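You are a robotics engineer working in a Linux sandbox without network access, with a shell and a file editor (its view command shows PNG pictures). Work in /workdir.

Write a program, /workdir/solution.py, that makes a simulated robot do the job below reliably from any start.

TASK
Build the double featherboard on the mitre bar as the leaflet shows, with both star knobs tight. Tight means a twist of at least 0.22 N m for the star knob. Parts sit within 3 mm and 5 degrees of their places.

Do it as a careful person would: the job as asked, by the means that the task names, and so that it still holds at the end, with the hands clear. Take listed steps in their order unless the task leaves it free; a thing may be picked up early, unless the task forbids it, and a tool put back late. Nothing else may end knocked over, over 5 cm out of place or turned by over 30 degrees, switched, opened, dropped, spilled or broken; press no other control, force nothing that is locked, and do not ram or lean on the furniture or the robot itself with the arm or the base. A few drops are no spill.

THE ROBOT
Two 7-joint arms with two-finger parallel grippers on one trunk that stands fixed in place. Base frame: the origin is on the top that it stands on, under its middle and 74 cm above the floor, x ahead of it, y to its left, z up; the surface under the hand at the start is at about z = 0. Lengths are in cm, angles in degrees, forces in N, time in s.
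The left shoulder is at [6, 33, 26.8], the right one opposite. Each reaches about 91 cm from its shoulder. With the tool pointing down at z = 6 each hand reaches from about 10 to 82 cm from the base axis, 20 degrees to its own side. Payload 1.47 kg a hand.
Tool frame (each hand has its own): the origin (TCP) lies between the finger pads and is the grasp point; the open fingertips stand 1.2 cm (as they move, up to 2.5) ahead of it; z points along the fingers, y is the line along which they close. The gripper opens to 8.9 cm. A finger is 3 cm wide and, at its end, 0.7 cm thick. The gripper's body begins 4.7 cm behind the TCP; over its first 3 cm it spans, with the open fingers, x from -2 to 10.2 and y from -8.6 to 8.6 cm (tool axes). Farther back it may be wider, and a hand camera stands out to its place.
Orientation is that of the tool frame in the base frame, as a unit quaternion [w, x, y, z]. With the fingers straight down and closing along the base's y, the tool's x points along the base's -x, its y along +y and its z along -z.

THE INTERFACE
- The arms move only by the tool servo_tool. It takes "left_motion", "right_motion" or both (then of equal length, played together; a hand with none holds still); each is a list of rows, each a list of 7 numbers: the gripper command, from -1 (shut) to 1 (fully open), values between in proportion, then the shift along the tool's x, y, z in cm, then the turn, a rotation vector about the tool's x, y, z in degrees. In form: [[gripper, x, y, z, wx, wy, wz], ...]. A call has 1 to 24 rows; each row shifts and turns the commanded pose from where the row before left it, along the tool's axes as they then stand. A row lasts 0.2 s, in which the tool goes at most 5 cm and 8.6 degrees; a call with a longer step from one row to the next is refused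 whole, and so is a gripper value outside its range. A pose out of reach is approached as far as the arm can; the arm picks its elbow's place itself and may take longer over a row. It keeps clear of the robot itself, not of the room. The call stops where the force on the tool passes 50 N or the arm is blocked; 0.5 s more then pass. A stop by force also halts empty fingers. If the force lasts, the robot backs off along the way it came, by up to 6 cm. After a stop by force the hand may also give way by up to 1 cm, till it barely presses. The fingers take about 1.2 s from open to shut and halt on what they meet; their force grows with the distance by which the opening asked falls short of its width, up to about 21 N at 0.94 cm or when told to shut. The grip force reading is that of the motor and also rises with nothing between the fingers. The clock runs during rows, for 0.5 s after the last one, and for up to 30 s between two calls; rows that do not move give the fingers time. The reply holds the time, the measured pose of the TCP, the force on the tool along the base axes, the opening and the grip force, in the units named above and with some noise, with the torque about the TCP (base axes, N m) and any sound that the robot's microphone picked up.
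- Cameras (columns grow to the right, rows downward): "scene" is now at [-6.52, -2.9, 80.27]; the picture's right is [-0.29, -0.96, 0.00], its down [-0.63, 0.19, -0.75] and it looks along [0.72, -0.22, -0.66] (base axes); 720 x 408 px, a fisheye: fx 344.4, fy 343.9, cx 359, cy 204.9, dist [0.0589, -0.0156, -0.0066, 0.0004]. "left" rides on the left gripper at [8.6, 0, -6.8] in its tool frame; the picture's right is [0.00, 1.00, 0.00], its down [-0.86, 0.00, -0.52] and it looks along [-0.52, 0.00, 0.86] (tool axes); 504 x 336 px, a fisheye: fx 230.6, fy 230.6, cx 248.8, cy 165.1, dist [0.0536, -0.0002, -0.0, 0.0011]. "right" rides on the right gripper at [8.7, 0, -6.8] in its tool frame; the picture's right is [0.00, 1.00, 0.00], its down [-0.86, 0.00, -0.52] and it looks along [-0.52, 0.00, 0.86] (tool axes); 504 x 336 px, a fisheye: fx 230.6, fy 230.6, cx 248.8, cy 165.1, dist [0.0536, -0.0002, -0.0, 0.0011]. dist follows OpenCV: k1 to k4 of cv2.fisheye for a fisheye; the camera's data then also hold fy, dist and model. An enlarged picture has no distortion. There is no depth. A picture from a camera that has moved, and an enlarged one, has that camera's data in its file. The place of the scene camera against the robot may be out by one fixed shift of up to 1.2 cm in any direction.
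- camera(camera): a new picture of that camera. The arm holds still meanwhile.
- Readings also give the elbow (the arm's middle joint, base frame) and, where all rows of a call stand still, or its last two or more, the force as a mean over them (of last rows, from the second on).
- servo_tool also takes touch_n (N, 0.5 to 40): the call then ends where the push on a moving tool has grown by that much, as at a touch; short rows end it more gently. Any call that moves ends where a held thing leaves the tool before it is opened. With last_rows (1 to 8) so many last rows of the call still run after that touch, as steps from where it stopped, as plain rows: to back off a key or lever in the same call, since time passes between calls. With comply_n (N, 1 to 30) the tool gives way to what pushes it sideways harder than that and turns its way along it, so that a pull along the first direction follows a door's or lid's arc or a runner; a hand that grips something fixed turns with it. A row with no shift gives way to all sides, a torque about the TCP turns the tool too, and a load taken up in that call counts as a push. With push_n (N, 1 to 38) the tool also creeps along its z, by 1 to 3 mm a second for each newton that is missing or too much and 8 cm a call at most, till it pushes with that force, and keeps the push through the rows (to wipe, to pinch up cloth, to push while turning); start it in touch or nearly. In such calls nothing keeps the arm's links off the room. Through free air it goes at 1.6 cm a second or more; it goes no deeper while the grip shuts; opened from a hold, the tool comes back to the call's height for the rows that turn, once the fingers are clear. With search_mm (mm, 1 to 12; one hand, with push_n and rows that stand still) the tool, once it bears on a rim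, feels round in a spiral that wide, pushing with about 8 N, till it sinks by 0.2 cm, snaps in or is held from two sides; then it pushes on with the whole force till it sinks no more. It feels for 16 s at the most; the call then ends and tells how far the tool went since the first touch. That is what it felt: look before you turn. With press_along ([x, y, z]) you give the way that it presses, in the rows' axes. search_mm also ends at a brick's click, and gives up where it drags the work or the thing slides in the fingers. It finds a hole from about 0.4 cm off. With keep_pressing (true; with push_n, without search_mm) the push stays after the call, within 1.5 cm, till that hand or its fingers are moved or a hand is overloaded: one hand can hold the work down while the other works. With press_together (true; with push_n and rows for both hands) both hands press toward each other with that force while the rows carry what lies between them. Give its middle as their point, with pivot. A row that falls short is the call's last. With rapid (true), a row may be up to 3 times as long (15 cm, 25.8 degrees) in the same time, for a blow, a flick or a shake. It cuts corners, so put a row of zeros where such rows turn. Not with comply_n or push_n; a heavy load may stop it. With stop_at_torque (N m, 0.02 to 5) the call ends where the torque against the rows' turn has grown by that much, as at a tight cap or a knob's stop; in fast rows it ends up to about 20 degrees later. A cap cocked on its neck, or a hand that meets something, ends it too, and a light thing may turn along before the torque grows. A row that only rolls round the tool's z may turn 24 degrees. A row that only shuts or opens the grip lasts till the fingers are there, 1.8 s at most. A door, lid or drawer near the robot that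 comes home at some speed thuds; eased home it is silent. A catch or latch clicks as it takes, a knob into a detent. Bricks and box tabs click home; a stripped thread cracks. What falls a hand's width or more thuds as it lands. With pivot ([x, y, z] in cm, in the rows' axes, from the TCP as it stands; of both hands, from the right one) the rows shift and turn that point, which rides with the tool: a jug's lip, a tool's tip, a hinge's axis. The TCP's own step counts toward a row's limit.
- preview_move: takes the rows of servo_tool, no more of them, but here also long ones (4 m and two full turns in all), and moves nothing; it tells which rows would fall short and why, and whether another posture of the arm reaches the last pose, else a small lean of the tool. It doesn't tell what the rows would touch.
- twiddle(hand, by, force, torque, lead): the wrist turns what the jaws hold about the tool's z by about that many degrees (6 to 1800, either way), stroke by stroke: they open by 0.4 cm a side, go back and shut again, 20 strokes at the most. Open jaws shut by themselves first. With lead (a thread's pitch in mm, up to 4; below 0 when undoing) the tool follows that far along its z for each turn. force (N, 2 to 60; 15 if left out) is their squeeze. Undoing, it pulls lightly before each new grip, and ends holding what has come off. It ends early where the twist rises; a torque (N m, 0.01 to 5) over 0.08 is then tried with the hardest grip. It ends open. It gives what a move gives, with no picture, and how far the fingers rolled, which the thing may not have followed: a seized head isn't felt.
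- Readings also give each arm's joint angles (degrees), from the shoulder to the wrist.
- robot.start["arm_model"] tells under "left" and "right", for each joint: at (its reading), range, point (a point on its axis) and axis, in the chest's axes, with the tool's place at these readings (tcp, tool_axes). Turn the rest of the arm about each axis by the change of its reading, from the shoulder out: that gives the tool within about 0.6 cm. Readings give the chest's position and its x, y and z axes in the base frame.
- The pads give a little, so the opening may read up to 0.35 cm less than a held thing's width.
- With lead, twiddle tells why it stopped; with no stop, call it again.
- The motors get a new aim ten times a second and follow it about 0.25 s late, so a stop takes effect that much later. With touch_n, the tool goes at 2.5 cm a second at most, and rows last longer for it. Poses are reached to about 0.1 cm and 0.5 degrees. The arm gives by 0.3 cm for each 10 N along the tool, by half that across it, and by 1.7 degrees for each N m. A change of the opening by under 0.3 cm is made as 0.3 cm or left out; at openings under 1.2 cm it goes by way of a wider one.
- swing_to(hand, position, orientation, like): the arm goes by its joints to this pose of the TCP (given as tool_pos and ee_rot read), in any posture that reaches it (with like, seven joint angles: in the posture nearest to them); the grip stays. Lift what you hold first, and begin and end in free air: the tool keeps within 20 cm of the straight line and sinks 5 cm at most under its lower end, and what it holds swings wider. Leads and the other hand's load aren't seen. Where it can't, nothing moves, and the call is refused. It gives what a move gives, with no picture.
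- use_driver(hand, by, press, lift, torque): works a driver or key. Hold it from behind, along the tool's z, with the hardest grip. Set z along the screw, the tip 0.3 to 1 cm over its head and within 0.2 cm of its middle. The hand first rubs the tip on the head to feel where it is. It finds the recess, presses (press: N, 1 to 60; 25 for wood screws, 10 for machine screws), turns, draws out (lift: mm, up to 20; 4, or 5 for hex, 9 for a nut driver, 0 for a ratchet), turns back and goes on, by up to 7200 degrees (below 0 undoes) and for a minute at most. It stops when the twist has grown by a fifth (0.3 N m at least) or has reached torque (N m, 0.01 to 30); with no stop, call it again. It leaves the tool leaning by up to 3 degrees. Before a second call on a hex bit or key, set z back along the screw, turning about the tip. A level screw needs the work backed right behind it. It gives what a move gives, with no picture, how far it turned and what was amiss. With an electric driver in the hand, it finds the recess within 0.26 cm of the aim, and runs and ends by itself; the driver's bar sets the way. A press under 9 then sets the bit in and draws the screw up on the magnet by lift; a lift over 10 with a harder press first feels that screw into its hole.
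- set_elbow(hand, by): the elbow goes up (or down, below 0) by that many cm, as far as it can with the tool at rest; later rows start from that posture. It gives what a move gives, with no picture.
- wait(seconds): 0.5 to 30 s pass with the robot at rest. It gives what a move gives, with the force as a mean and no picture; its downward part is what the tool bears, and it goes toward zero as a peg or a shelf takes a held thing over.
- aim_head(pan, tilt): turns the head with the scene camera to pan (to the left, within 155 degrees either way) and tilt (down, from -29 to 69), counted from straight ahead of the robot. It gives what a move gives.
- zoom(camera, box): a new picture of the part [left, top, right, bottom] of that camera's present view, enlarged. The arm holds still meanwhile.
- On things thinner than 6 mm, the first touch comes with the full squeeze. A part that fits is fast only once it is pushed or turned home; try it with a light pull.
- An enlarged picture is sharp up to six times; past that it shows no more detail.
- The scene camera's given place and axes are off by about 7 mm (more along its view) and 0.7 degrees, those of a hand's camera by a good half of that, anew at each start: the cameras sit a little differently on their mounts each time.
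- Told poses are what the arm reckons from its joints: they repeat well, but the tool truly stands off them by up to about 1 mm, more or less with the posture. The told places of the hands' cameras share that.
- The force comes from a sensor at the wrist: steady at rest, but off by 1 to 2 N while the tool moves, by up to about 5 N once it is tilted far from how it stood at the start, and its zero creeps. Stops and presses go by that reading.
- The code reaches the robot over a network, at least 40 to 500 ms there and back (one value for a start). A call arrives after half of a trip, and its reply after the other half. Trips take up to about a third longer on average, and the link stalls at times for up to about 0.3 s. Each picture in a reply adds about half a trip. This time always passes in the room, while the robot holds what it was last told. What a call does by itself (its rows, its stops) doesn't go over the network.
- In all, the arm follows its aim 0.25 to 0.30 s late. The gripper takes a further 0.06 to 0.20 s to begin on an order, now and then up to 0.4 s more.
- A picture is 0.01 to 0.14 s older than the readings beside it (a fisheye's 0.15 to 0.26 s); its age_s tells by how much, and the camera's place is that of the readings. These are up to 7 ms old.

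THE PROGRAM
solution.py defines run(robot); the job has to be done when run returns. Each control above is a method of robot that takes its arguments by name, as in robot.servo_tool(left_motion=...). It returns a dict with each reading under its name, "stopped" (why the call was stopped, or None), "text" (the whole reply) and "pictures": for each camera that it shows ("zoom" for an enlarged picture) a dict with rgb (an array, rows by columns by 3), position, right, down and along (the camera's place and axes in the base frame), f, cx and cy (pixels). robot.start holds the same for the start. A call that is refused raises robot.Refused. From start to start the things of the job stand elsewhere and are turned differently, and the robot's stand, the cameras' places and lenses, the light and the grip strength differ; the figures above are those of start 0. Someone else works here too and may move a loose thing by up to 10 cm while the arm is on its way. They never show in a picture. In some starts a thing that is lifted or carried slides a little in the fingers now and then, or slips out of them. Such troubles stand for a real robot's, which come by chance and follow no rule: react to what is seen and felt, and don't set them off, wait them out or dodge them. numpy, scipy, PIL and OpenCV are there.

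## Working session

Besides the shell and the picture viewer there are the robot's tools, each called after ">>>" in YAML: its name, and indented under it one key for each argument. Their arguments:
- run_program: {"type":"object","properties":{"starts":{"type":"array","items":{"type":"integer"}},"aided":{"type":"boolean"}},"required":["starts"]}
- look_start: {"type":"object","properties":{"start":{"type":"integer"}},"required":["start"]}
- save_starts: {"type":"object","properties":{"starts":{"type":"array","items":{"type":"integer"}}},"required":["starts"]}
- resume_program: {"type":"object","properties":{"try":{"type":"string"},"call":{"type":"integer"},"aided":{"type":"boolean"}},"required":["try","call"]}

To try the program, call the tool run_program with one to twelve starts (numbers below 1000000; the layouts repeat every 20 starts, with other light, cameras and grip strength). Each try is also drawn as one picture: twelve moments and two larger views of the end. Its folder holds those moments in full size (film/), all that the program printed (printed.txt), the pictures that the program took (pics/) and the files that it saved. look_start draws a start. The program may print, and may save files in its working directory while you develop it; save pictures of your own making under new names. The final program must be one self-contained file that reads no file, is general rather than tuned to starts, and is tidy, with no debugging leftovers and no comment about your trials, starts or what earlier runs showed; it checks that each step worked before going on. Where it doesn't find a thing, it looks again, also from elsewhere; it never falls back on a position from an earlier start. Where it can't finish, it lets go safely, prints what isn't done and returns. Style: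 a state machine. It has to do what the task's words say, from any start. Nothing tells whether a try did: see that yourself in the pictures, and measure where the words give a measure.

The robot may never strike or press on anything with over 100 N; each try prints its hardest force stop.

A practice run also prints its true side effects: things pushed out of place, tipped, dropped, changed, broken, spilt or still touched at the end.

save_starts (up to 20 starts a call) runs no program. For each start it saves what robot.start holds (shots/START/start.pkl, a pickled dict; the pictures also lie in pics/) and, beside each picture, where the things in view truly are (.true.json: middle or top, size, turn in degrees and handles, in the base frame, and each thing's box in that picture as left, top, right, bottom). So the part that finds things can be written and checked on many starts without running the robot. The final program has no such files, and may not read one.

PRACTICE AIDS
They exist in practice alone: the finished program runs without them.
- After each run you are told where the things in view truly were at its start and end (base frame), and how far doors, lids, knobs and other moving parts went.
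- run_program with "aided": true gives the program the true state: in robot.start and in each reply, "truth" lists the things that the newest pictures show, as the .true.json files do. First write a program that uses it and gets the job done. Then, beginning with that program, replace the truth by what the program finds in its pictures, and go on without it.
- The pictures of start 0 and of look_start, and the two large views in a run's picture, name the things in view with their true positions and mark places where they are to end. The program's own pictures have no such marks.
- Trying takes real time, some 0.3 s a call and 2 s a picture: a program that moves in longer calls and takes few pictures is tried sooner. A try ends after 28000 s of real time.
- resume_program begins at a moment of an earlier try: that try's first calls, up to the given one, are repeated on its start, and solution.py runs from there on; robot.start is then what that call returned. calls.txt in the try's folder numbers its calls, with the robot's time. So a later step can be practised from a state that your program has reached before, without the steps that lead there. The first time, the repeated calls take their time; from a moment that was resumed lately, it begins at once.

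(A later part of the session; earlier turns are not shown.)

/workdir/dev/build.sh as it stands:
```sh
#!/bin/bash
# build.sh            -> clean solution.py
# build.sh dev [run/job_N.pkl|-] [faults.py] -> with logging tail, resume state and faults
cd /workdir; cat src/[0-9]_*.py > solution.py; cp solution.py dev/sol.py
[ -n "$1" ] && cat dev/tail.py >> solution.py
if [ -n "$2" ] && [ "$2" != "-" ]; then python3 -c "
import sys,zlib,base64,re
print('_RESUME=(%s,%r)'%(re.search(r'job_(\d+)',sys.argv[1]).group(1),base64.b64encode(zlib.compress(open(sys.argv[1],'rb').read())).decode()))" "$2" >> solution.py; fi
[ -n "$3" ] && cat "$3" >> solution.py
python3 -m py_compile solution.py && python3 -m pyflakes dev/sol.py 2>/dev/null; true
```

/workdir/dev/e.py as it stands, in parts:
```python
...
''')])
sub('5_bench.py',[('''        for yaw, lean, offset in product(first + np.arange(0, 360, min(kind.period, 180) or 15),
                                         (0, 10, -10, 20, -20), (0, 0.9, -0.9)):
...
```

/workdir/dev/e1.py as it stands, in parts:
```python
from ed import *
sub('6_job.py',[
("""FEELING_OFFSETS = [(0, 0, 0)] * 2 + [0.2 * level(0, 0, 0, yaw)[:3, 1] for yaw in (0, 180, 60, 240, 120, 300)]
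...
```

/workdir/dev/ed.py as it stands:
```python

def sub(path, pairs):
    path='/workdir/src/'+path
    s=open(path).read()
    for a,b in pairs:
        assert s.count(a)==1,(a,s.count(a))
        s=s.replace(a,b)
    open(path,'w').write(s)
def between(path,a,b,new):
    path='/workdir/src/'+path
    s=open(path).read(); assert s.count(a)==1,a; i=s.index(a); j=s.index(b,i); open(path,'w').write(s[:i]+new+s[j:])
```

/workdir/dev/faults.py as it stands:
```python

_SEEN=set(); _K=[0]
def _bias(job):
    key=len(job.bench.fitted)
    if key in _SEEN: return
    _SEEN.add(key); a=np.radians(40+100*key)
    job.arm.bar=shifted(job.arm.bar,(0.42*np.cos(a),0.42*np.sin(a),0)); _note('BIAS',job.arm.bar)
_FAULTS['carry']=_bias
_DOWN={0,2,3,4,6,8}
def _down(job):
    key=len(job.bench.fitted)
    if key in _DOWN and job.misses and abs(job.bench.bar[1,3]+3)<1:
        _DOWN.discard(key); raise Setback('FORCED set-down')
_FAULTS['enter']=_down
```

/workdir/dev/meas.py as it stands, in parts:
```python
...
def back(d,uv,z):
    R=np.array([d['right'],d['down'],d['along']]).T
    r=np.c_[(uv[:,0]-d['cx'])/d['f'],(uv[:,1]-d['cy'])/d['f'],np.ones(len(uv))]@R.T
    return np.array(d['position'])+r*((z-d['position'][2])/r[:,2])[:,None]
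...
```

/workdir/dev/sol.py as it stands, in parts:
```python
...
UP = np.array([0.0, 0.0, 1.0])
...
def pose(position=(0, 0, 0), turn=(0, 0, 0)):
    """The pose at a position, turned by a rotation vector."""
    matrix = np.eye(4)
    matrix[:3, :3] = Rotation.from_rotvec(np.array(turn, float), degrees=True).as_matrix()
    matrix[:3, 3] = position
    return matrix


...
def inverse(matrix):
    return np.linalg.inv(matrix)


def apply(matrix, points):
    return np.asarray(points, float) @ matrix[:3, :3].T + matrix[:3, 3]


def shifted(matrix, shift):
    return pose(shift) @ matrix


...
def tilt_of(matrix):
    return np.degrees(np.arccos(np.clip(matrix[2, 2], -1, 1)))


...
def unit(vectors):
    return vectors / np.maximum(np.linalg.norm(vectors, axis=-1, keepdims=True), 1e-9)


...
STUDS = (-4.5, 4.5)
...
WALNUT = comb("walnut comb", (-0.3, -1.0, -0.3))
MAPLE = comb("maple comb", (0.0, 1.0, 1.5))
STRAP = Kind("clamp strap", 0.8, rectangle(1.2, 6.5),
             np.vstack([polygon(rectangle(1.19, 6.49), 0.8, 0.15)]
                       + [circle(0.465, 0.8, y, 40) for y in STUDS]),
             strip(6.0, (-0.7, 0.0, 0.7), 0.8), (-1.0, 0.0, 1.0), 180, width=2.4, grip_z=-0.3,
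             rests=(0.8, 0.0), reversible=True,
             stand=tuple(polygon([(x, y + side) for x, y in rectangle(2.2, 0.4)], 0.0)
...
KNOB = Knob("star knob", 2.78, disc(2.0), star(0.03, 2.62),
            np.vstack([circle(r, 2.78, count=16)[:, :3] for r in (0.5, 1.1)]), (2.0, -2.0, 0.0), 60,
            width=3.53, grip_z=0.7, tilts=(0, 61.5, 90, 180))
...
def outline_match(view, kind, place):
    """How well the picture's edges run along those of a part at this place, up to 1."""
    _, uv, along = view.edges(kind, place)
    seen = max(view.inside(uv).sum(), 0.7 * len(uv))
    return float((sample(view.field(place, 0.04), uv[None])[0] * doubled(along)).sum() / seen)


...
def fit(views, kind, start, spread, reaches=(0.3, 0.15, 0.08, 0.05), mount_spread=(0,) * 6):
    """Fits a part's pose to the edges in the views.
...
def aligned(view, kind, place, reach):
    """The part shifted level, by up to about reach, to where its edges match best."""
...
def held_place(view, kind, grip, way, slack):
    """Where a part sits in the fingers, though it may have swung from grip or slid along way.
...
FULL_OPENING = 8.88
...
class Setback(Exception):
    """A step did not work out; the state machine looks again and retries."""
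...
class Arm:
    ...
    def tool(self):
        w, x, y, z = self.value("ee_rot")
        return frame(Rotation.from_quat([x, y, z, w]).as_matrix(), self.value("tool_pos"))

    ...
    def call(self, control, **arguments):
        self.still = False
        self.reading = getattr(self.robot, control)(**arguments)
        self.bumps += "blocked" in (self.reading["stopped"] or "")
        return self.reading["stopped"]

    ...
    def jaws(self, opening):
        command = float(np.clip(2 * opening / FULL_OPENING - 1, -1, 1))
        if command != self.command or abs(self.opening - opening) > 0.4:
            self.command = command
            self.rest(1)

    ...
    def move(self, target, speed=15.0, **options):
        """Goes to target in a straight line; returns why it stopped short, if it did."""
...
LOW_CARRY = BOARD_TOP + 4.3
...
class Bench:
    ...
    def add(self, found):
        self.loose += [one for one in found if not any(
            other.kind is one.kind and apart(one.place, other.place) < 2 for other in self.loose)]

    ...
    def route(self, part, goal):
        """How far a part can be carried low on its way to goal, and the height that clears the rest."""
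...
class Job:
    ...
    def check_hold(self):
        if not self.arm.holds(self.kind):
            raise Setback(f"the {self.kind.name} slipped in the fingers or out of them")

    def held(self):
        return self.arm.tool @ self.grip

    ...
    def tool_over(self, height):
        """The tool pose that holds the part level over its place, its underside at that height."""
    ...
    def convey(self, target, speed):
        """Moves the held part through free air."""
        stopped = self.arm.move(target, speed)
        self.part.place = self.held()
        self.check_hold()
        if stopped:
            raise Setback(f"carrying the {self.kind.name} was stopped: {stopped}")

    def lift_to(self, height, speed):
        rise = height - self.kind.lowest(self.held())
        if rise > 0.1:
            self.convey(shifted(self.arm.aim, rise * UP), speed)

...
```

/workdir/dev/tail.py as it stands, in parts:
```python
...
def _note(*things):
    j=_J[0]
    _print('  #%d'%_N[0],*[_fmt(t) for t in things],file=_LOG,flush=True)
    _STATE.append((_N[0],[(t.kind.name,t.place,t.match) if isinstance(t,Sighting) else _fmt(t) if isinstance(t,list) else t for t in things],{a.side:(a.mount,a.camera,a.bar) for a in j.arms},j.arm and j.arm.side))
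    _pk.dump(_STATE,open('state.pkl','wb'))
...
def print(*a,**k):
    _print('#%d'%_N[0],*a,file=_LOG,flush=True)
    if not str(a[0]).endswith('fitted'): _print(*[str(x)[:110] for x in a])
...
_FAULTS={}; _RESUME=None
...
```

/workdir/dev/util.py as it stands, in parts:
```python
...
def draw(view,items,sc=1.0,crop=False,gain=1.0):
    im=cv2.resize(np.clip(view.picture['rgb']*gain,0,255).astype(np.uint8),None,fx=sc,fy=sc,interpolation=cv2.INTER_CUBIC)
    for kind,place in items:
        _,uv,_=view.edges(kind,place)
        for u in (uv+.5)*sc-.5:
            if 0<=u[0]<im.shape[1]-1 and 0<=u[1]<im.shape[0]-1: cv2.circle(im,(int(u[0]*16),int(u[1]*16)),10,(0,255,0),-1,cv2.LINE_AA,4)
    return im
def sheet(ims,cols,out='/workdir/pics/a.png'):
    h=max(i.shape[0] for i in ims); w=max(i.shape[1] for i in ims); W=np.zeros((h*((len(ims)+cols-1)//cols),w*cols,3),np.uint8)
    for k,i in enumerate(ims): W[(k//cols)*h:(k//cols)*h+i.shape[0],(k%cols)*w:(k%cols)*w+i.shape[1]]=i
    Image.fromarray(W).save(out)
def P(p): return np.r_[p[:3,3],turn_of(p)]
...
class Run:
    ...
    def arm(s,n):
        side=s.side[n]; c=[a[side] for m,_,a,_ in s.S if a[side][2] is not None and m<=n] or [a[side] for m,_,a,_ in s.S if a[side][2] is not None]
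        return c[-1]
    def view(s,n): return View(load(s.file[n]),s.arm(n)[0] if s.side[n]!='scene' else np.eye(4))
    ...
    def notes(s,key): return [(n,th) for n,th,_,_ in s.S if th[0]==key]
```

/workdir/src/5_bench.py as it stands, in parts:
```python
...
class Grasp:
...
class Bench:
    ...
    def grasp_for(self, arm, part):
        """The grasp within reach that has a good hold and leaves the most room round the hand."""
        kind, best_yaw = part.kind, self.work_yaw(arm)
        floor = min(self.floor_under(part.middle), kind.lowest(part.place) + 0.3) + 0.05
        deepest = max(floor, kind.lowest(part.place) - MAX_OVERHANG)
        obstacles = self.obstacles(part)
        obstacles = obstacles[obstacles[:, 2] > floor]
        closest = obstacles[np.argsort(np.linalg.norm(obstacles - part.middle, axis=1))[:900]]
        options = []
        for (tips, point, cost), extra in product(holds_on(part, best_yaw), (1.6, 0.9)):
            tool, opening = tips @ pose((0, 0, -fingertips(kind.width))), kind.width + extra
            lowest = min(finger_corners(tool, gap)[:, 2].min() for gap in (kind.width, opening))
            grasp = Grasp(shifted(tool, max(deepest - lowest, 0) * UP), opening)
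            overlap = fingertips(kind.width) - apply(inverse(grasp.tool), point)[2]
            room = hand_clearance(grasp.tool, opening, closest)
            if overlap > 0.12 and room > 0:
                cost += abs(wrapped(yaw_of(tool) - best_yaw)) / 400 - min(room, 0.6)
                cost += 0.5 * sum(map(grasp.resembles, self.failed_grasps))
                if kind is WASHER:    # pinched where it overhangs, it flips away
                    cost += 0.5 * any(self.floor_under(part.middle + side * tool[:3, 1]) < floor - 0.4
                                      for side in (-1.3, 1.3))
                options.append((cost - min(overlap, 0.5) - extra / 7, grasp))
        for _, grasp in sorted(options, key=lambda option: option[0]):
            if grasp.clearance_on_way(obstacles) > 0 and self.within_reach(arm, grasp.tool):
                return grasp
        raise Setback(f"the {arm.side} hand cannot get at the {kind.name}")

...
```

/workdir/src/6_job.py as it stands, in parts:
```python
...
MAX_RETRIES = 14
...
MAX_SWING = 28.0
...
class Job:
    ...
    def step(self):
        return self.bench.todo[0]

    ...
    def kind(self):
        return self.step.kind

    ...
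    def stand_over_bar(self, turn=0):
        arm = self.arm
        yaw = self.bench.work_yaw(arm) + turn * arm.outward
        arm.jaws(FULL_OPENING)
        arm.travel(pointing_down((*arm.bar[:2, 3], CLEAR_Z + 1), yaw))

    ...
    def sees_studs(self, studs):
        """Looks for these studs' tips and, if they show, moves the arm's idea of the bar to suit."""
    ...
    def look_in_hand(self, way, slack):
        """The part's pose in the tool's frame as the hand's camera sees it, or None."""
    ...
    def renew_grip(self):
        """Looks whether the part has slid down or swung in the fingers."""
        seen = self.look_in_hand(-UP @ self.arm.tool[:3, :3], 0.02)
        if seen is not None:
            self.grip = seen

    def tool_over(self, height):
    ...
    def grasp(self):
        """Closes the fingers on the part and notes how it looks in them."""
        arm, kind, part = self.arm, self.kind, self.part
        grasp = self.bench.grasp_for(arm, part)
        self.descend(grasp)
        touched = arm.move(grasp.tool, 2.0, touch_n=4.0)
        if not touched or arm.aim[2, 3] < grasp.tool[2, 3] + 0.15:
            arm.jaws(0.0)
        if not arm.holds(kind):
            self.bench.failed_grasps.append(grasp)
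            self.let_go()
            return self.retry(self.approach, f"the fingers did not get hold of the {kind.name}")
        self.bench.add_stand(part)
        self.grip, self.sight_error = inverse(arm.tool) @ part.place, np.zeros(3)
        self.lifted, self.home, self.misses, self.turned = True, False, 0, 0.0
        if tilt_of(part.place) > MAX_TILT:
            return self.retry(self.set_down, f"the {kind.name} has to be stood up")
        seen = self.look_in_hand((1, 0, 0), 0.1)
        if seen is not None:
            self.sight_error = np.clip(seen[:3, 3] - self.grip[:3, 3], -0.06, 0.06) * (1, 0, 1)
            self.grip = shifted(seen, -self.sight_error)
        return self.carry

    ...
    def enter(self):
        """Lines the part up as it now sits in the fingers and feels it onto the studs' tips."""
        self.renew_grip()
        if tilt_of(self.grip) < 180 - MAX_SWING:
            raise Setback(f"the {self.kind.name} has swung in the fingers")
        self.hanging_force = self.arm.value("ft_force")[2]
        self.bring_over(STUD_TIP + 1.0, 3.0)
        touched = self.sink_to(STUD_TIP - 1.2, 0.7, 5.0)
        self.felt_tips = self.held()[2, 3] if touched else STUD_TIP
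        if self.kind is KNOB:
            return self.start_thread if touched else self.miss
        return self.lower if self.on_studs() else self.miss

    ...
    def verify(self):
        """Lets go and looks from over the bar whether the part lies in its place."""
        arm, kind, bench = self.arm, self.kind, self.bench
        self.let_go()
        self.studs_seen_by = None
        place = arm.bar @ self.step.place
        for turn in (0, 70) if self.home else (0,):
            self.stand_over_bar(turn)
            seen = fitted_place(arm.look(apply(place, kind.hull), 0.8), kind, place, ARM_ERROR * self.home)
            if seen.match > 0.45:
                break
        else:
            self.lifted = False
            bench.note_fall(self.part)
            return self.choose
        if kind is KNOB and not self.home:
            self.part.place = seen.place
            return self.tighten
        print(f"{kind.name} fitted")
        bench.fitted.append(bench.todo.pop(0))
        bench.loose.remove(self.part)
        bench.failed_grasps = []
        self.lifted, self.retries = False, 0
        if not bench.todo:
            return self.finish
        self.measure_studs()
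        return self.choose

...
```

View /workdir/runs/042_start7409/film.png

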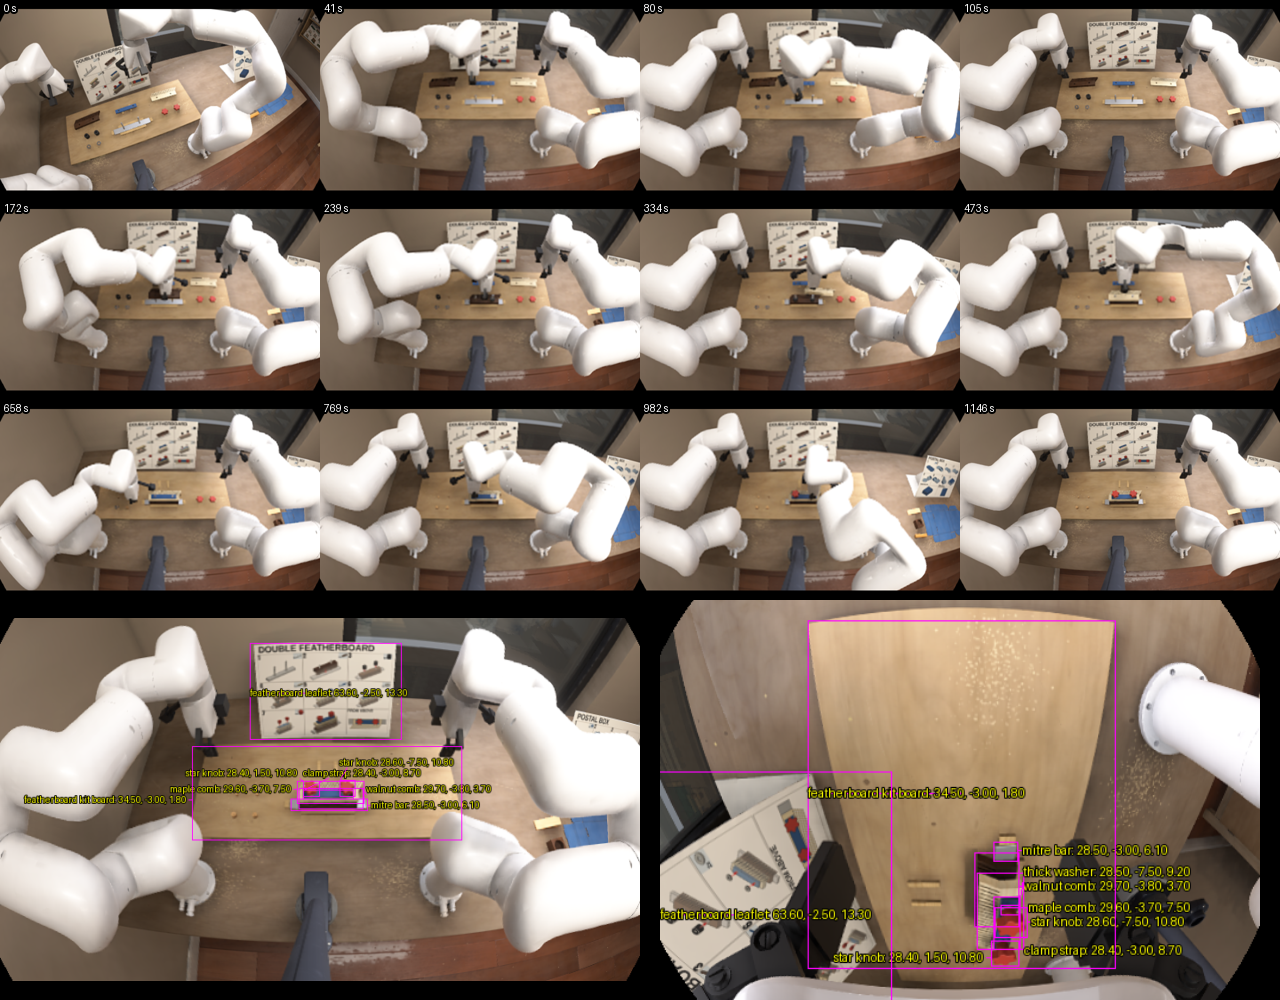

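```bash
cd /workdir; awk '/^#190 > choose/{p=1} p{print} /maple comb fitted/{if(p) exit}' runs/042_start7409/log.txt | grep -v "resting <.*\[[-0-9.]*\]$" | cut -c1-170; sed -n '/^167 /,/^173 /p;/^198 /,/^230 /p' runs/042_start7409/trace.txt | grep -v zoom | cut -c1-200
```

```text
#190 > choose maple comb
#190 > approach 
  #190 grasp_for <35.31 -11.86 5.94|15.5 33.1 95.8> 7.20
  #193 loose  []
  #193 loose {'fallen': True} [maple <33.01 -11.28 4.10|1.5 31.6 -5.4> m0.95 t1.56]
  #193 grasp_for <35.16 -11.86 6.01|15.9 33.8 95.3> 7.20
  #198 resting <33.03 -11.27 4.12|1.5 31.3 -5.5> [0.95 0.97]
  #198 resting <32.60 -11.49 2.00|0.0 0.0 -5.9> [0.38 0.29]
  #198 resting <33.61 -11.18 4.53|0.0 0.0 -4.8> [0.28 0.11]
#198 > grasp 
  #198 grasp_for <35.17 -11.85 6.00|15.6 33.6 95.5> 7.20
  #202 held <-0.10 -0.83 2.75|-7.6 -8.0 89.5> <-0.06 -0.87 2.68|-7.6 -7.9 89.8> 0.33 maple  ref
#202 > carry 
#205 > enter 
  #207 held <-0.10 -0.83 2.75|-7.6 -8.0 89.5> <-0.01 -0.80 2.06|-9.5 -9.5 89.9> 0.36 maple  
  #209 sunk 10.90 seat 6.73 True [-0.20 -0.90 0.40]
#209 > miss 
#210 > sight_stud 
  #213 studs <28.70 -2.84 2.67|0.0 0.0 -0.0> True [4.50] 0.81
#213 > enter 
  #214 held <-0.10 -0.83 2.75|-7.6 -8.0 89.5> <-0.02 -0.81 2.08|-9.0 -10.1 90.2> 0.37 maple  
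  #216 sunk 8.93 seat 6.73 False [0.60 -3.30 -0.10]
#216 > lower 
  #217 sunk 7.40 seat 6.73 True [0.40 -0.60 0.40]
  #219 held <-0.10 -0.83 2.75|-7.6 -8.0 89.5> <-0.33 -0.85 4.66|-2.2 -2.8 89.6> 0.33 maple  
  #220 sunk 7.39 seat 6.73 False [-0.30 -5.00 5.50]
  #221 sunk 7.40 seat 6.73 True [0.20 -0.90 0.00]
  #223 held <-0.10 -0.83 2.75|-7.6 -8.0 89.5> <-0.33 -0.85 4.65|-2.2 -2.8 89.7> 0.33 maple  
  #224 sunk 7.40 seat 6.73 False [1.00 -2.90 4.60]
  #225 sunk 7.40 seat 6.73 True [0.00 -0.80 0.00]
  #227 held <-0.10 -0.83 2.75|-7.6 -8.0 89.5> <-0.50 -0.83 4.73|-10.7 -11.2 89.2> 0.33 maple  
#227 the maple comb sticks on the studs
#227 > recover 
#229 > verify 
  #236 verify <-0.04 -0.01 0.01|0.0 0.0 -0.3> 0.41 absent: [-0.12]
#236 > choose maple comb
  #237 studs <28.35 -2.87 2.00|0.0 0.0 -0.1> True [-4.50 4.50] 0.80
#237 > approach 
  #240 loose  []
  #240 loose {'fallen': True} []
  #241 loose  []
  #241 loose {'fallen': True} []
#241 the maple comb is no longer where it was
#241 > survey 
  #246 loose  [star k<29.48 -30.47 1.98|0.0 0.0 -0.0> m0.84 t1.06 star k<29.51 -22.97 1.98|0.0 0.0 0.7> m0.82 t1.12 clamp <40.96 -3.08 2.03|0.0 0.0 0.1> m0.90 t1.13 maple
  #246 loose  [thick <25.63 17.24 2.00|0.0 0.0 0.0> m0.85 t1.10 clamp <40.99 -3.01 1.99|0.0 0.0 -0.1> m0.94 t1.15 thick <25.06 22.92 3.19|0.0 0.0 0.0> m0.86 t0.92 maple <
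  #246 loose {'fallen': True} [maple <29.69 -2.97 4.53|0.0 0.0 -0.0> m0.81 t1.34]
  #246 loose {'fallen': True} [maple <28.68 -2.80 6.15|0.5 2.8 0.3> m0.80 t1.40]
#246 > choose maple comb
#246 > approach 
  #246 grasp_for <29.99 -2.81 8.36|1.8 2.6 89.7> 7.20
  #249 loose  []
  #249 loose {'fallen': True} [maple <28.17 -3.20 5.85|-4.7 1.7 0.9> m0.71 t1.58]
  #249 grasp_for <29.44 -2.99 8.08|5.0 -2.4 89.1> 7.20
  #254 resting <28.20 -3.09 6.10|-3.4 2.8 0.6> [0.73 0.50]
  #254 resting <27.74 -3.54 4.53|0.0 0.0 0.0> [0.40 0.39]
#254 > grasp 
  #254 grasp_for <29.50 -2.94 8.31|4.8 -0.5 89.4> 7.20
  #258 held <-0.01 -1.24 2.32|-0.1 0.2 90.0> <0.05 -1.24 2.33|-0.4 0.3 90.0> 0.29 maple  ref
#258 > carry 
#261 > enter 
  #263 held <-0.01 -1.24 2.32|-0.1 0.2 90.0> <0.02 -1.29 1.75|1.2 2.0 90.4> 0.74 maple  
  #265 sunk 9.14 seat 6.73 False [0.00 0.20 -0.90]
#265 > lower 
  #266 sunk 7.54 seat 6.73 False [-0.10 -0.20 -0.80]
  #267 sunk 6.70 seat 6.73 True [0.10 -0.10 0.40]
#267 > verify 
  #274 verify <0.08 0.02 -0.02|0.0 0.0 -0.4> 0.88 absent: [0.11]
#274 maple comb fitted
167 servo_tool right 325.2 [41.65, -27.02, 5.8] F [0.0, 0.2, -0.8] T [-0.02, -0.01, -0.01] w 5.59 e -31.61 j4 151.2 j7 -79.4 g 27.3  
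168 servo_tool right 326.6 [41.68, -27.03, 8.63] F [0.0, -0.2, -0.8] T [0.02, 0.0, -0.02] w 5.59 e -30.01 j4 150.0 j7 -84.1 g 27.0  
169 servo_tool right 328.2 [39.13, -21.94, 8.65] F [0.1, -0.1, -0.9] T [0.03, 0.01, -0.01] w 5.59 e -28.29 j4 152.2 j7 -79.7 g 27.2  
170 servo_tool right 329.7 [39.12, -21.95, 14.09] F [0.2, -0.3, -0.9] T [0.05, 0.01, 0.0] w 5.59 e -26.91 j4 148.4 j7 -83.4 g 27.1  
171 servo_tool right 332.3 [31.82, -7.26, 14.09] F [0.4, -0.3, 0.1] T [0.05, 0.05, -0.01] w 1.24 e -26.31 j4 144.7 j7 -65.2 g 1.3 stopped in row 9 (right hand): the held thing left the tool; the comma
172 servo_tool right 333.7 [31.81, -7.28, 14.08] F [0.2, -0.2, 0.2] T [0.03, 0.02, -0.01] w 0.0 e -26.31 j4 144.7 j7 -65.3 g 23.0  
173 servo_tool right 335.4 [31.81, -7.28, 14.08] F [0.5, 0.0, -0.1] T [0.01, 0.07, -0.01] w 0.0 e -26.31 j4 144.7 j7 -65.3 g 22.2  
199 servo_tool right 420.1 [36.86, -12.64, 8.99] F [-0.5, -0.8, -1.1] T [0.12, 0.08, -0.06] w 7.21 e -19.2 j4 126.2 j7 -91.3 g 0.0  
200 servo_tool right 422.7 [35.14, -11.87, 6.03] F [-0.4, -0.7, -0.9] T [0.12, 0.06, -0.06] w 7.21 e -18.0 j4 129.5 j7 -93.3 g 0.1  
201 servo_tool right 424.8 [35.12, -11.85, 6.01] F [-0.3, -0.7, -0.8] T [0.12, 0.05, -0.04] w 5.64 e -18.0 j4 129.6 j7 -93.4 g 27.2  
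203 servo_tool right 426.6 [35.07, -11.89, 7.53] F [-0.4, -1.2, -1.8] T [0.18, 0.06, -0.11] w 5.64 e -19.21 j4 129.7 j7 -91.2 g 27.7  
204 servo_tool right 428.6 [35.08, -11.88, 15.69] F [-0.4, -0.6, -1.8] T [0.09, 0.07, -0.05] w 5.59 e -26.2 j4 127.3 j7 -78.3 g 27.1  
205 servo_tool right 430.6 [29.22, -3.31, 14.44] F [-0.3, 0.3, -1.2] T [-0.02, -0.04, 0.0] w 5.59 e -39.52 j4 149.9 j7 -32.5 g 27.1  
206 servo_tool right 431.7 [29.22, -3.3, 14.47] F [-0.3, -0.3, -1.1] T [0.05, -0.06, 0.0] w 5.59 e -39.52 j4 149.9 j7 -32.6 g 26.9  
208 servo_tool right 433.4 [29.26, -3.29, 13.93] F [-0.3, -0.1, -1.2] T [0.03, -0.07, -0.03] w 5.59 e -39.22 j4 150.5 j7 -33.4 g 27.0  
209 servo_tool right 435.3 [29.29, -3.24, 13.62] F [-0.2, -0.9, 0.4] T [0.05, -0.04, -0.02] w 5.59 e -38.99 j4 150.8 j7 -34.0 g 26.6 stopped in row 6 (right hand): the force on the tool changed by as 
210 servo_tool right 436.4 [29.27, -3.24, 14.5] F [-0.2, 0.0, -1.1] T [0.0, -0.03, -0.01] w 5.59 e -39.5 j4 149.8 j7 -33.1 g 26.3  
211 servo_tool right 438.2 [33.23, -3.26, 14.57] F [-0.3, 0.2, -1.1] T [-0.01, -0.06, -0.01] w 5.59 e -36.92 j4 144.5 j7 -41.2 g 27.1  
212 servo_tool right 439.3 [33.26, -3.25, 14.56] F [-0.2, 0.0, -1.0] T [0.02, -0.04, 0.0] w 5.59 e -36.8 j4 144.5 j7 -41.4 g 26.6  
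215 servo_tool right 442.8 [29.53, -3.24, 13.96] F [0.2, -0.3, -1.2] T [0.07, 0.03, 0.0] w 5.59 e -38.79 j4 149.9 j7 -34.6 g 26.7  
216 servo_tool right 446.7 [29.59, -3.23, 11.66] F [0.6, -3.3, -0.1] T [-0.06, -0.09, -0.01] w 5.59 e -36.81 j4 151.5 j7 -36.8 g 27.3  
217 servo_tool right 448.6 [29.63, -3.22, 10.13] F [0.4, -0.6, 0.4] T [-0.01, -0.01, -0.03] w 5.59 e -35.29 j4 152.4 j7 -39.4 g 27.3 stopped in row 4 (right hand): the force on the tool changed by as 
218 servo_tool right 449.7 [29.59, -3.23, 10.13] F [1.9, -3.1, 0.8] T [0.0, -0.03, -0.04] w 5.59 e -35.29 j4 152.5 j7 -39.0 g 26.2  
220 servo_tool right 451.2 [29.63, -3.22, 10.12] F [-0.3, -5.0, 5.5] T [0.0, 0.05, -0.03] w 5.59 e -35.28 j4 152.3 j7 -39.5 g 26.6  
221 servo_tool right 452.3 [29.61, -3.23, 10.13] F [0.2, -0.9, 0.0] T [0.05, 0.02, -0.03] w 5.59 e -35.28 j4 152.4 j7 -39.4 g 27.0 stopped in row 2 (right hand): the force on the tool changed by as mu
222 servo_tool right 453.4 [29.59, -3.22, 10.13] F [1.5, -3.5, 0.4] T [0.09, -0.03, -0.05] w 5.59 e -35.29 j4 152.5 j7 -39.1 g 27.1  
224 servo_tool right 455.0 [29.6, -3.22, 10.13] F [1.0, -2.9, 4.6] T [0.0, 0.06, -0.07] w 5.59 e -35.29 j4 152.4 j7 -39.3 g 27.2  
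225 servo_tool right 456.1 [29.6, -3.23, 10.13] F [0.0, -0.8, 0.0] T [0.05, -0.03, -0.03] w 5.59 e -35.29 j4 152.4 j7 -39.4 g 26.5 stopped in row 2 (right hand): the force on the tool changed by as mu
226 servo_tool right 457.2 [29.58, -3.23, 10.13] F [1.7, -3.1, 0.3] T [0.04, -0.01, -0.05] w 5.59 e -35.29 j4 152.5 j7 -39.1 g 27.0  
228 servo_tool right 459.1 [29.58, -3.22, 10.13] F [1.5, -3.2, 0.6] T [0.06, -0.04, -0.05] w 5.59 e -35.29 j4 152.5 j7 -39.1 g 26.5  
229 servo_tool right 460.9 [29.58, -3.22, 10.13] F [1.4, -3.0, 0.7] T [0.03, -0.05, -0.06] w 5.59 e -35.29 j4 152.5 j7 -39.1 g 26.3  
230 servo_tool right 462.3 [29.54, -3.19, 10.13] F [0.1, -0.5, -0.4] T [0.1, 0.0, 0.0] w 6.8 e -35.29 j4 152.5 j7 -39.1 g 0.0  
```

```bash
cd /workdir/dev; cat > t_7409.py <<'E'
from util import *
R=Run('042_start7409')
ims=[]
for n in (202,207,214,219):
    v=R.view(n); mount,cam,bar=R.arm(n); v.pose=cam@mount
    g0=[th for m,th in R.notes('held') if m==n][0][1]
    g=shifted(g0,(0,-apply(g0,MAPLE.middle)[1],0))
    s=held_place(v,MAPLE,g,(1,0,0) if n==202 else (0,0,1),0.1)
    print(n,P(g0)[:3],P(g)[:3],P(s.place),round(s.match,2))
    ims.append(draw(v,[(MAPLE,s.place)]))
v=R.view(236); bar=R.arm(236)[2]; ims.append(draw(v,[(MAPLE,bar@pose((0,0,4.73)))]))
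for dz in (0,0.3,0.6,1.0):
    s=aligned(v,MAPLE,bar@pose((0,0,4.73+dz)),0.5); p=fit([v],MAPLE,s.place,(.3,.3,.3,4,4,2))[0]; print(dz,P(inverse(bar)@p),outline_match(v,MAPLE,p))
v=R.view(254); ims.append(draw(v,[]))
sheet(ims,3)
E
python3 t_7409.py
```

```text
202 [-0.102 -0.829  2.753] [-0.102 -1.197  2.753] [ -0.066  -1.229   2.762 121.773 121.617  11.59 ] 0.89
207 [-0.102 -0.829  2.753] [-0.102 -1.197  2.753] [ -0.192  -1.211   3.488 121.399 121.46   11.158] 0.94
214 [-0.102 -0.829  2.753] [-0.102 -1.197  2.753] [ -0.175  -1.222   3.461 121.829 121.85   10.97 ] 0.94
219 [-0.102 -0.829  2.753] [-0.102 -1.197  2.753] [ -0.162  -1.216   3.456 122.072 121.985  10.308] 0.82
0 [-0.353  0.08   4.73   0.044  2.601  0.04 ] 0.8712997877637843
0.3 [-0.357  0.116  4.745 -0.124  2.773  0.047] 0.8742621479492841
0.6 [-0.243  0.512  5.291  1.696  1.12  -0.178] 0.6441597683249962
1.0 [-0.176  0.473  5.707 -0.622  0.715  0.115] 0.45325363794244755
```

View /workdir/pics/a.png

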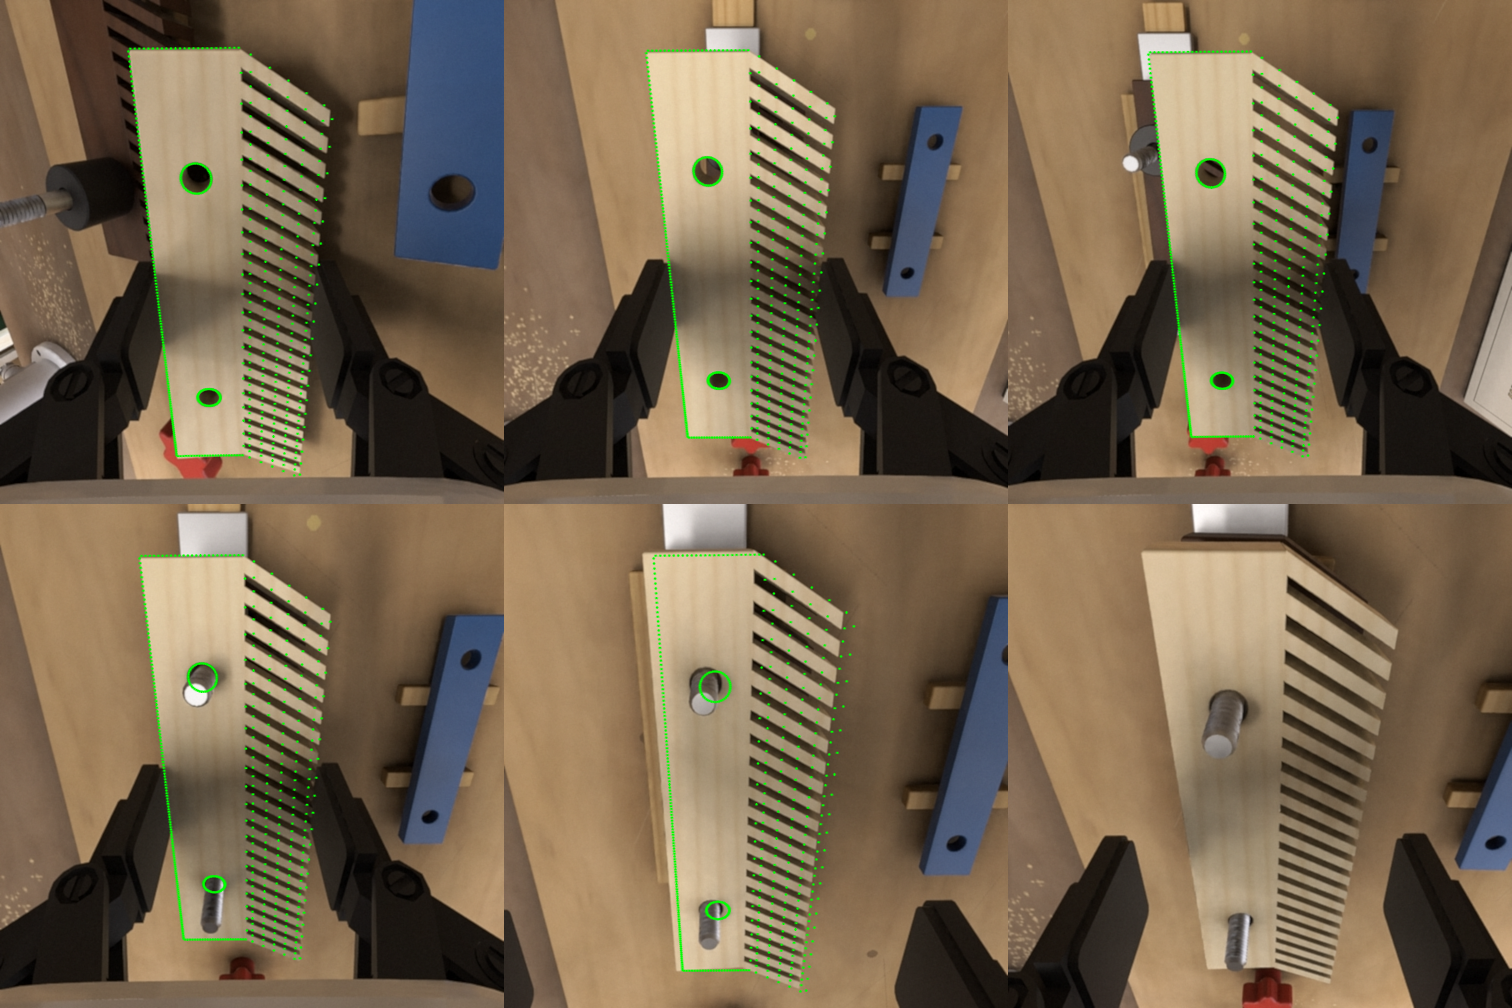

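```bash
cd /workdir/dev; cat > e2.py <<'E'
from ed import *
sub('5_bench.py',[
("""            grasp = Grasp(shifted(tool, max(deepest - lowest, 0) * UP), opening)
""","""            back = UP - tool[2, 1] * tool[:3, 1]    # upward, with the part still midway between the fingers
            grasp = Grasp(shifted(tool, max(deepest - lowest, 0) * back / back[2]), opening)
"""),
])
sub('6_job.py',[
("""        \"\"\"Looks whether the part has slid down or swung in the fingers.\"\"\"
        seen = self.look_in_hand(-UP @ self.arm.tool[:3, :3], 0.02)
        if seen is not None:
            self.grip = seen
""","""        \"\"\"Looks whether the part has slid down or swung in the fingers; tells whether it showed.\"\"\"
        seen = self.look_in_hand(-UP @ self.arm.tool[:3, :3], 0.02)
        if seen is not None:
            self.grip = seen
        return seen is not None
"""),
("""        self.grip, self.sight_error = inverse(arm.tool) @ part.place, np.zeros(3)
""","""        grip = inverse(arm.tool) @ part.place
        self.grip, self.sight_error = shifted(grip, (0, -apply(grip, kind.middle)[1], 0)), np.zeros(3)
"""),
("""        \"\"\"Closes the fingers on the part and notes how it looks in them.\"\"\"
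""","""        \"\"\"Closes the fingers on the part, which centres it, and notes how it looks in them.\"\"\"
"""),
("""        self.renew_grip()
        if tilt_of(self.grip) < 180 - MAX_SWING:
""","""        if not self.renew_grip() and self.retries < MAX_RETRIES / 2:
            raise Setback(f"the {self.kind.name} does not sit in the fingers as it was taken")
        if tilt_of(self.grip) < 180 - MAX_SWING:
"""),
("""        place = arm.bar @ self.step.place
        for turn in (0, 70) if self.home else (0,):
            self.stand_over_bar(turn)
            seen =""","""        for turn in (0, 70) if self.home else (0,):
            self.stand_over_bar(turn)
            if not self.home and kind is not KNOB:
                self.sees_studs(STUDS)
            place = arm.bar @ self.step.place
            seen ="""),
])
E
python3 e2.py; cd ..; cat dev/flib.py; ls runs/042_start7409/job_*; awk 'length>110' src/*.py
```

```text
def _stop_after(n):
    _FAULTS['choose']=lambda j: j.finish if len(j.bench.fitted)>=n else None
_PLAN={}   # fitted count -> list of faults, one per attempt
def _next(j,kinds):
    q=_PLAN.get(len(j.bench.fitted),[])
    return q.pop(0) if q and q[0][0] in kinds else None
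def _carry(j):
    f=_next(j,('drop',))
    if f:
        _,xy,height,turn=f; arm=j.arm
        j.convey(shifted(arm.aim,1.5*UP),3.0); j.lift_to(max(height,6.3),8.0)
        h=j.held(); goal=apply(j.bench.bar,(*xy,0)) if xy else h[:3,3]
        t=nudged(arm.aim,np.r_[goal[:2]-h[:2,3],0,0,0,0])
        t=t@pose(turn=turn); t=shifted(t,(max(height,6.3)-j.kind.lowest(t@j.grip))*UP); j.convey(t,8.0)
        j.convey(shifted(t,(height-j.kind.lowest(t@j.grip))*UP),4.0)
        arm.jaws(arm.opening+1.0); arm.rest(3); arm.move(shifted(arm.aim,4*UP),6.0); arm.jaws(0.0); _note('FORCED DROP'); j.check_hold()
_FAULTS['carry']=_carry
_BIAS=[None]
def _enter(j):
    if _BIAS[0] is not None: j.arm.bar=shifted(j.arm.bar,-_BIAS[0]); _BIAS[0]=None
    f=_next(j,('bias','fall'))
    if f:
        _BIAS[0]=np.r_[f[1],0.0]; j.arm.bar=shifted(j.arm.bar,_BIAS[0]); _note('FORCED',f)
        if f[0]=='fall':
            j.bring_over(STUD_TIP+1.0,3.0); j.arm.bar=shifted(j.arm.bar,-_BIAS[0]); _BIAS[0]=None
            j.arm.jaws(j.arm.opening+1.0); j.arm.rest(3); j.arm.move(shifted(j.arm.aim,4*UP),6.0); j.arm.jaws(0.0); j.check_hold()
_FAULTS['enter']=_enter
def _unbias(j):
    if _BIAS[0] is not None: j.arm.bar=shifted(j.arm.bar,-_BIAS[0]); _BIAS[0]=None
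_FAULTS['verify']=_unbias; _FAULTS['tighten']=_unbias
runs/042_start7409/job_115.pkl
runs/042_start7409/job_147.pkl
runs/042_start7409/job_180.pkl
runs/042_start7409/job_190.pkl
runs/042_start7409/job_236.pkl
runs/042_start7409/job_246.pkl
runs/042_start7409/job_275.pkl
runs/042_start7409/job_302.pkl
runs/042_start7409/job_339.pkl
runs/042_start7409/job_370.pkl
runs/042_start7409/job_420.pkl
runs/042_start7409/job_47.pkl
runs/042_start7409/job_83.pkl
```

```bash
cd /workdir; cat > dev/fslip.py <<'E'

# release a long part on the move, d cm short of its place
_DONE=set(); _RNG=[None]; _STOP_ODD=True
def _truth(j):
    r=j.arm.robot.camera(camera='scene')
    return [(t['name'][:6],t['centre'],t['yaw'],t['tilt']) for t in r['truth'] if t['name']==j.kind.name]
def _slip(j):
    if _RNG[0] is None:
        _RNG[0]=np.random.default_rng(int(j.arms[0].lens.picture['rgb'].astype(int).sum())%100000)
        if _RNG[0].random()<0.55: _DONE.add(WALNUT)
    if not j.kind.long or j.kind in _DONE: return
    _DONE.add(j.kind); arm=j.arm; d=_RNG[0].uniform(0,5.0)
    low_way,height=j.bench.route(j.part,arm.bar@j.step.place)
    j.convey(shifted(arm.aim,1.5*UP),3.0)
    if np.linalg.norm(low_way)>3:
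        j.lift_to(LOW_CARRY,6.0); j.convey(shifted(arm.aim,low_way),8.0)
    j.lift_to(height,8.0)
    goal=j.tool_over(height); way=goal[:3,3]-arm.aim[:3,3]; u=unit(way)
    j.convey(shifted(goal,-(d+4)*u),10.0)
    step=np.r_[2.0*u@arm.aim[:3,:3],0,0,0]; g=2*(j.kind.width+1.5)/FULL_OPENING-1
    rows=[[-1.0,*step]]*2+[[g,*(step*min(d/2,1))]]+[[g,0,0,0,0,0,0]]*6
    arm.call('servo_tool',**{arm.side+'_motion':[[float(v) for v in r] for r in rows]}); arm.aim=arm.tool; arm.command=g
    j.part.place=j.held()
    arm.move(shifted(arm.aim,4*UP),6.0); arm.jaws(0.0)
    t=_truth(j); _print('DROP %.1f'%d,t); _note('DROP',d,str(t))
    if _STOP_ODD and t and 40<t[0][3]<(140 if j.kind is STRAP else 181): return j.finish
    j.check_hold()
_FAULTS['carry']=_slip
_FAULTS['choose']=lambda j: j.finish if len(j.bench.fitted)>=5 else None
E
dev/build.sh dev - dev/fslip.py
```

```text
(no output)
```

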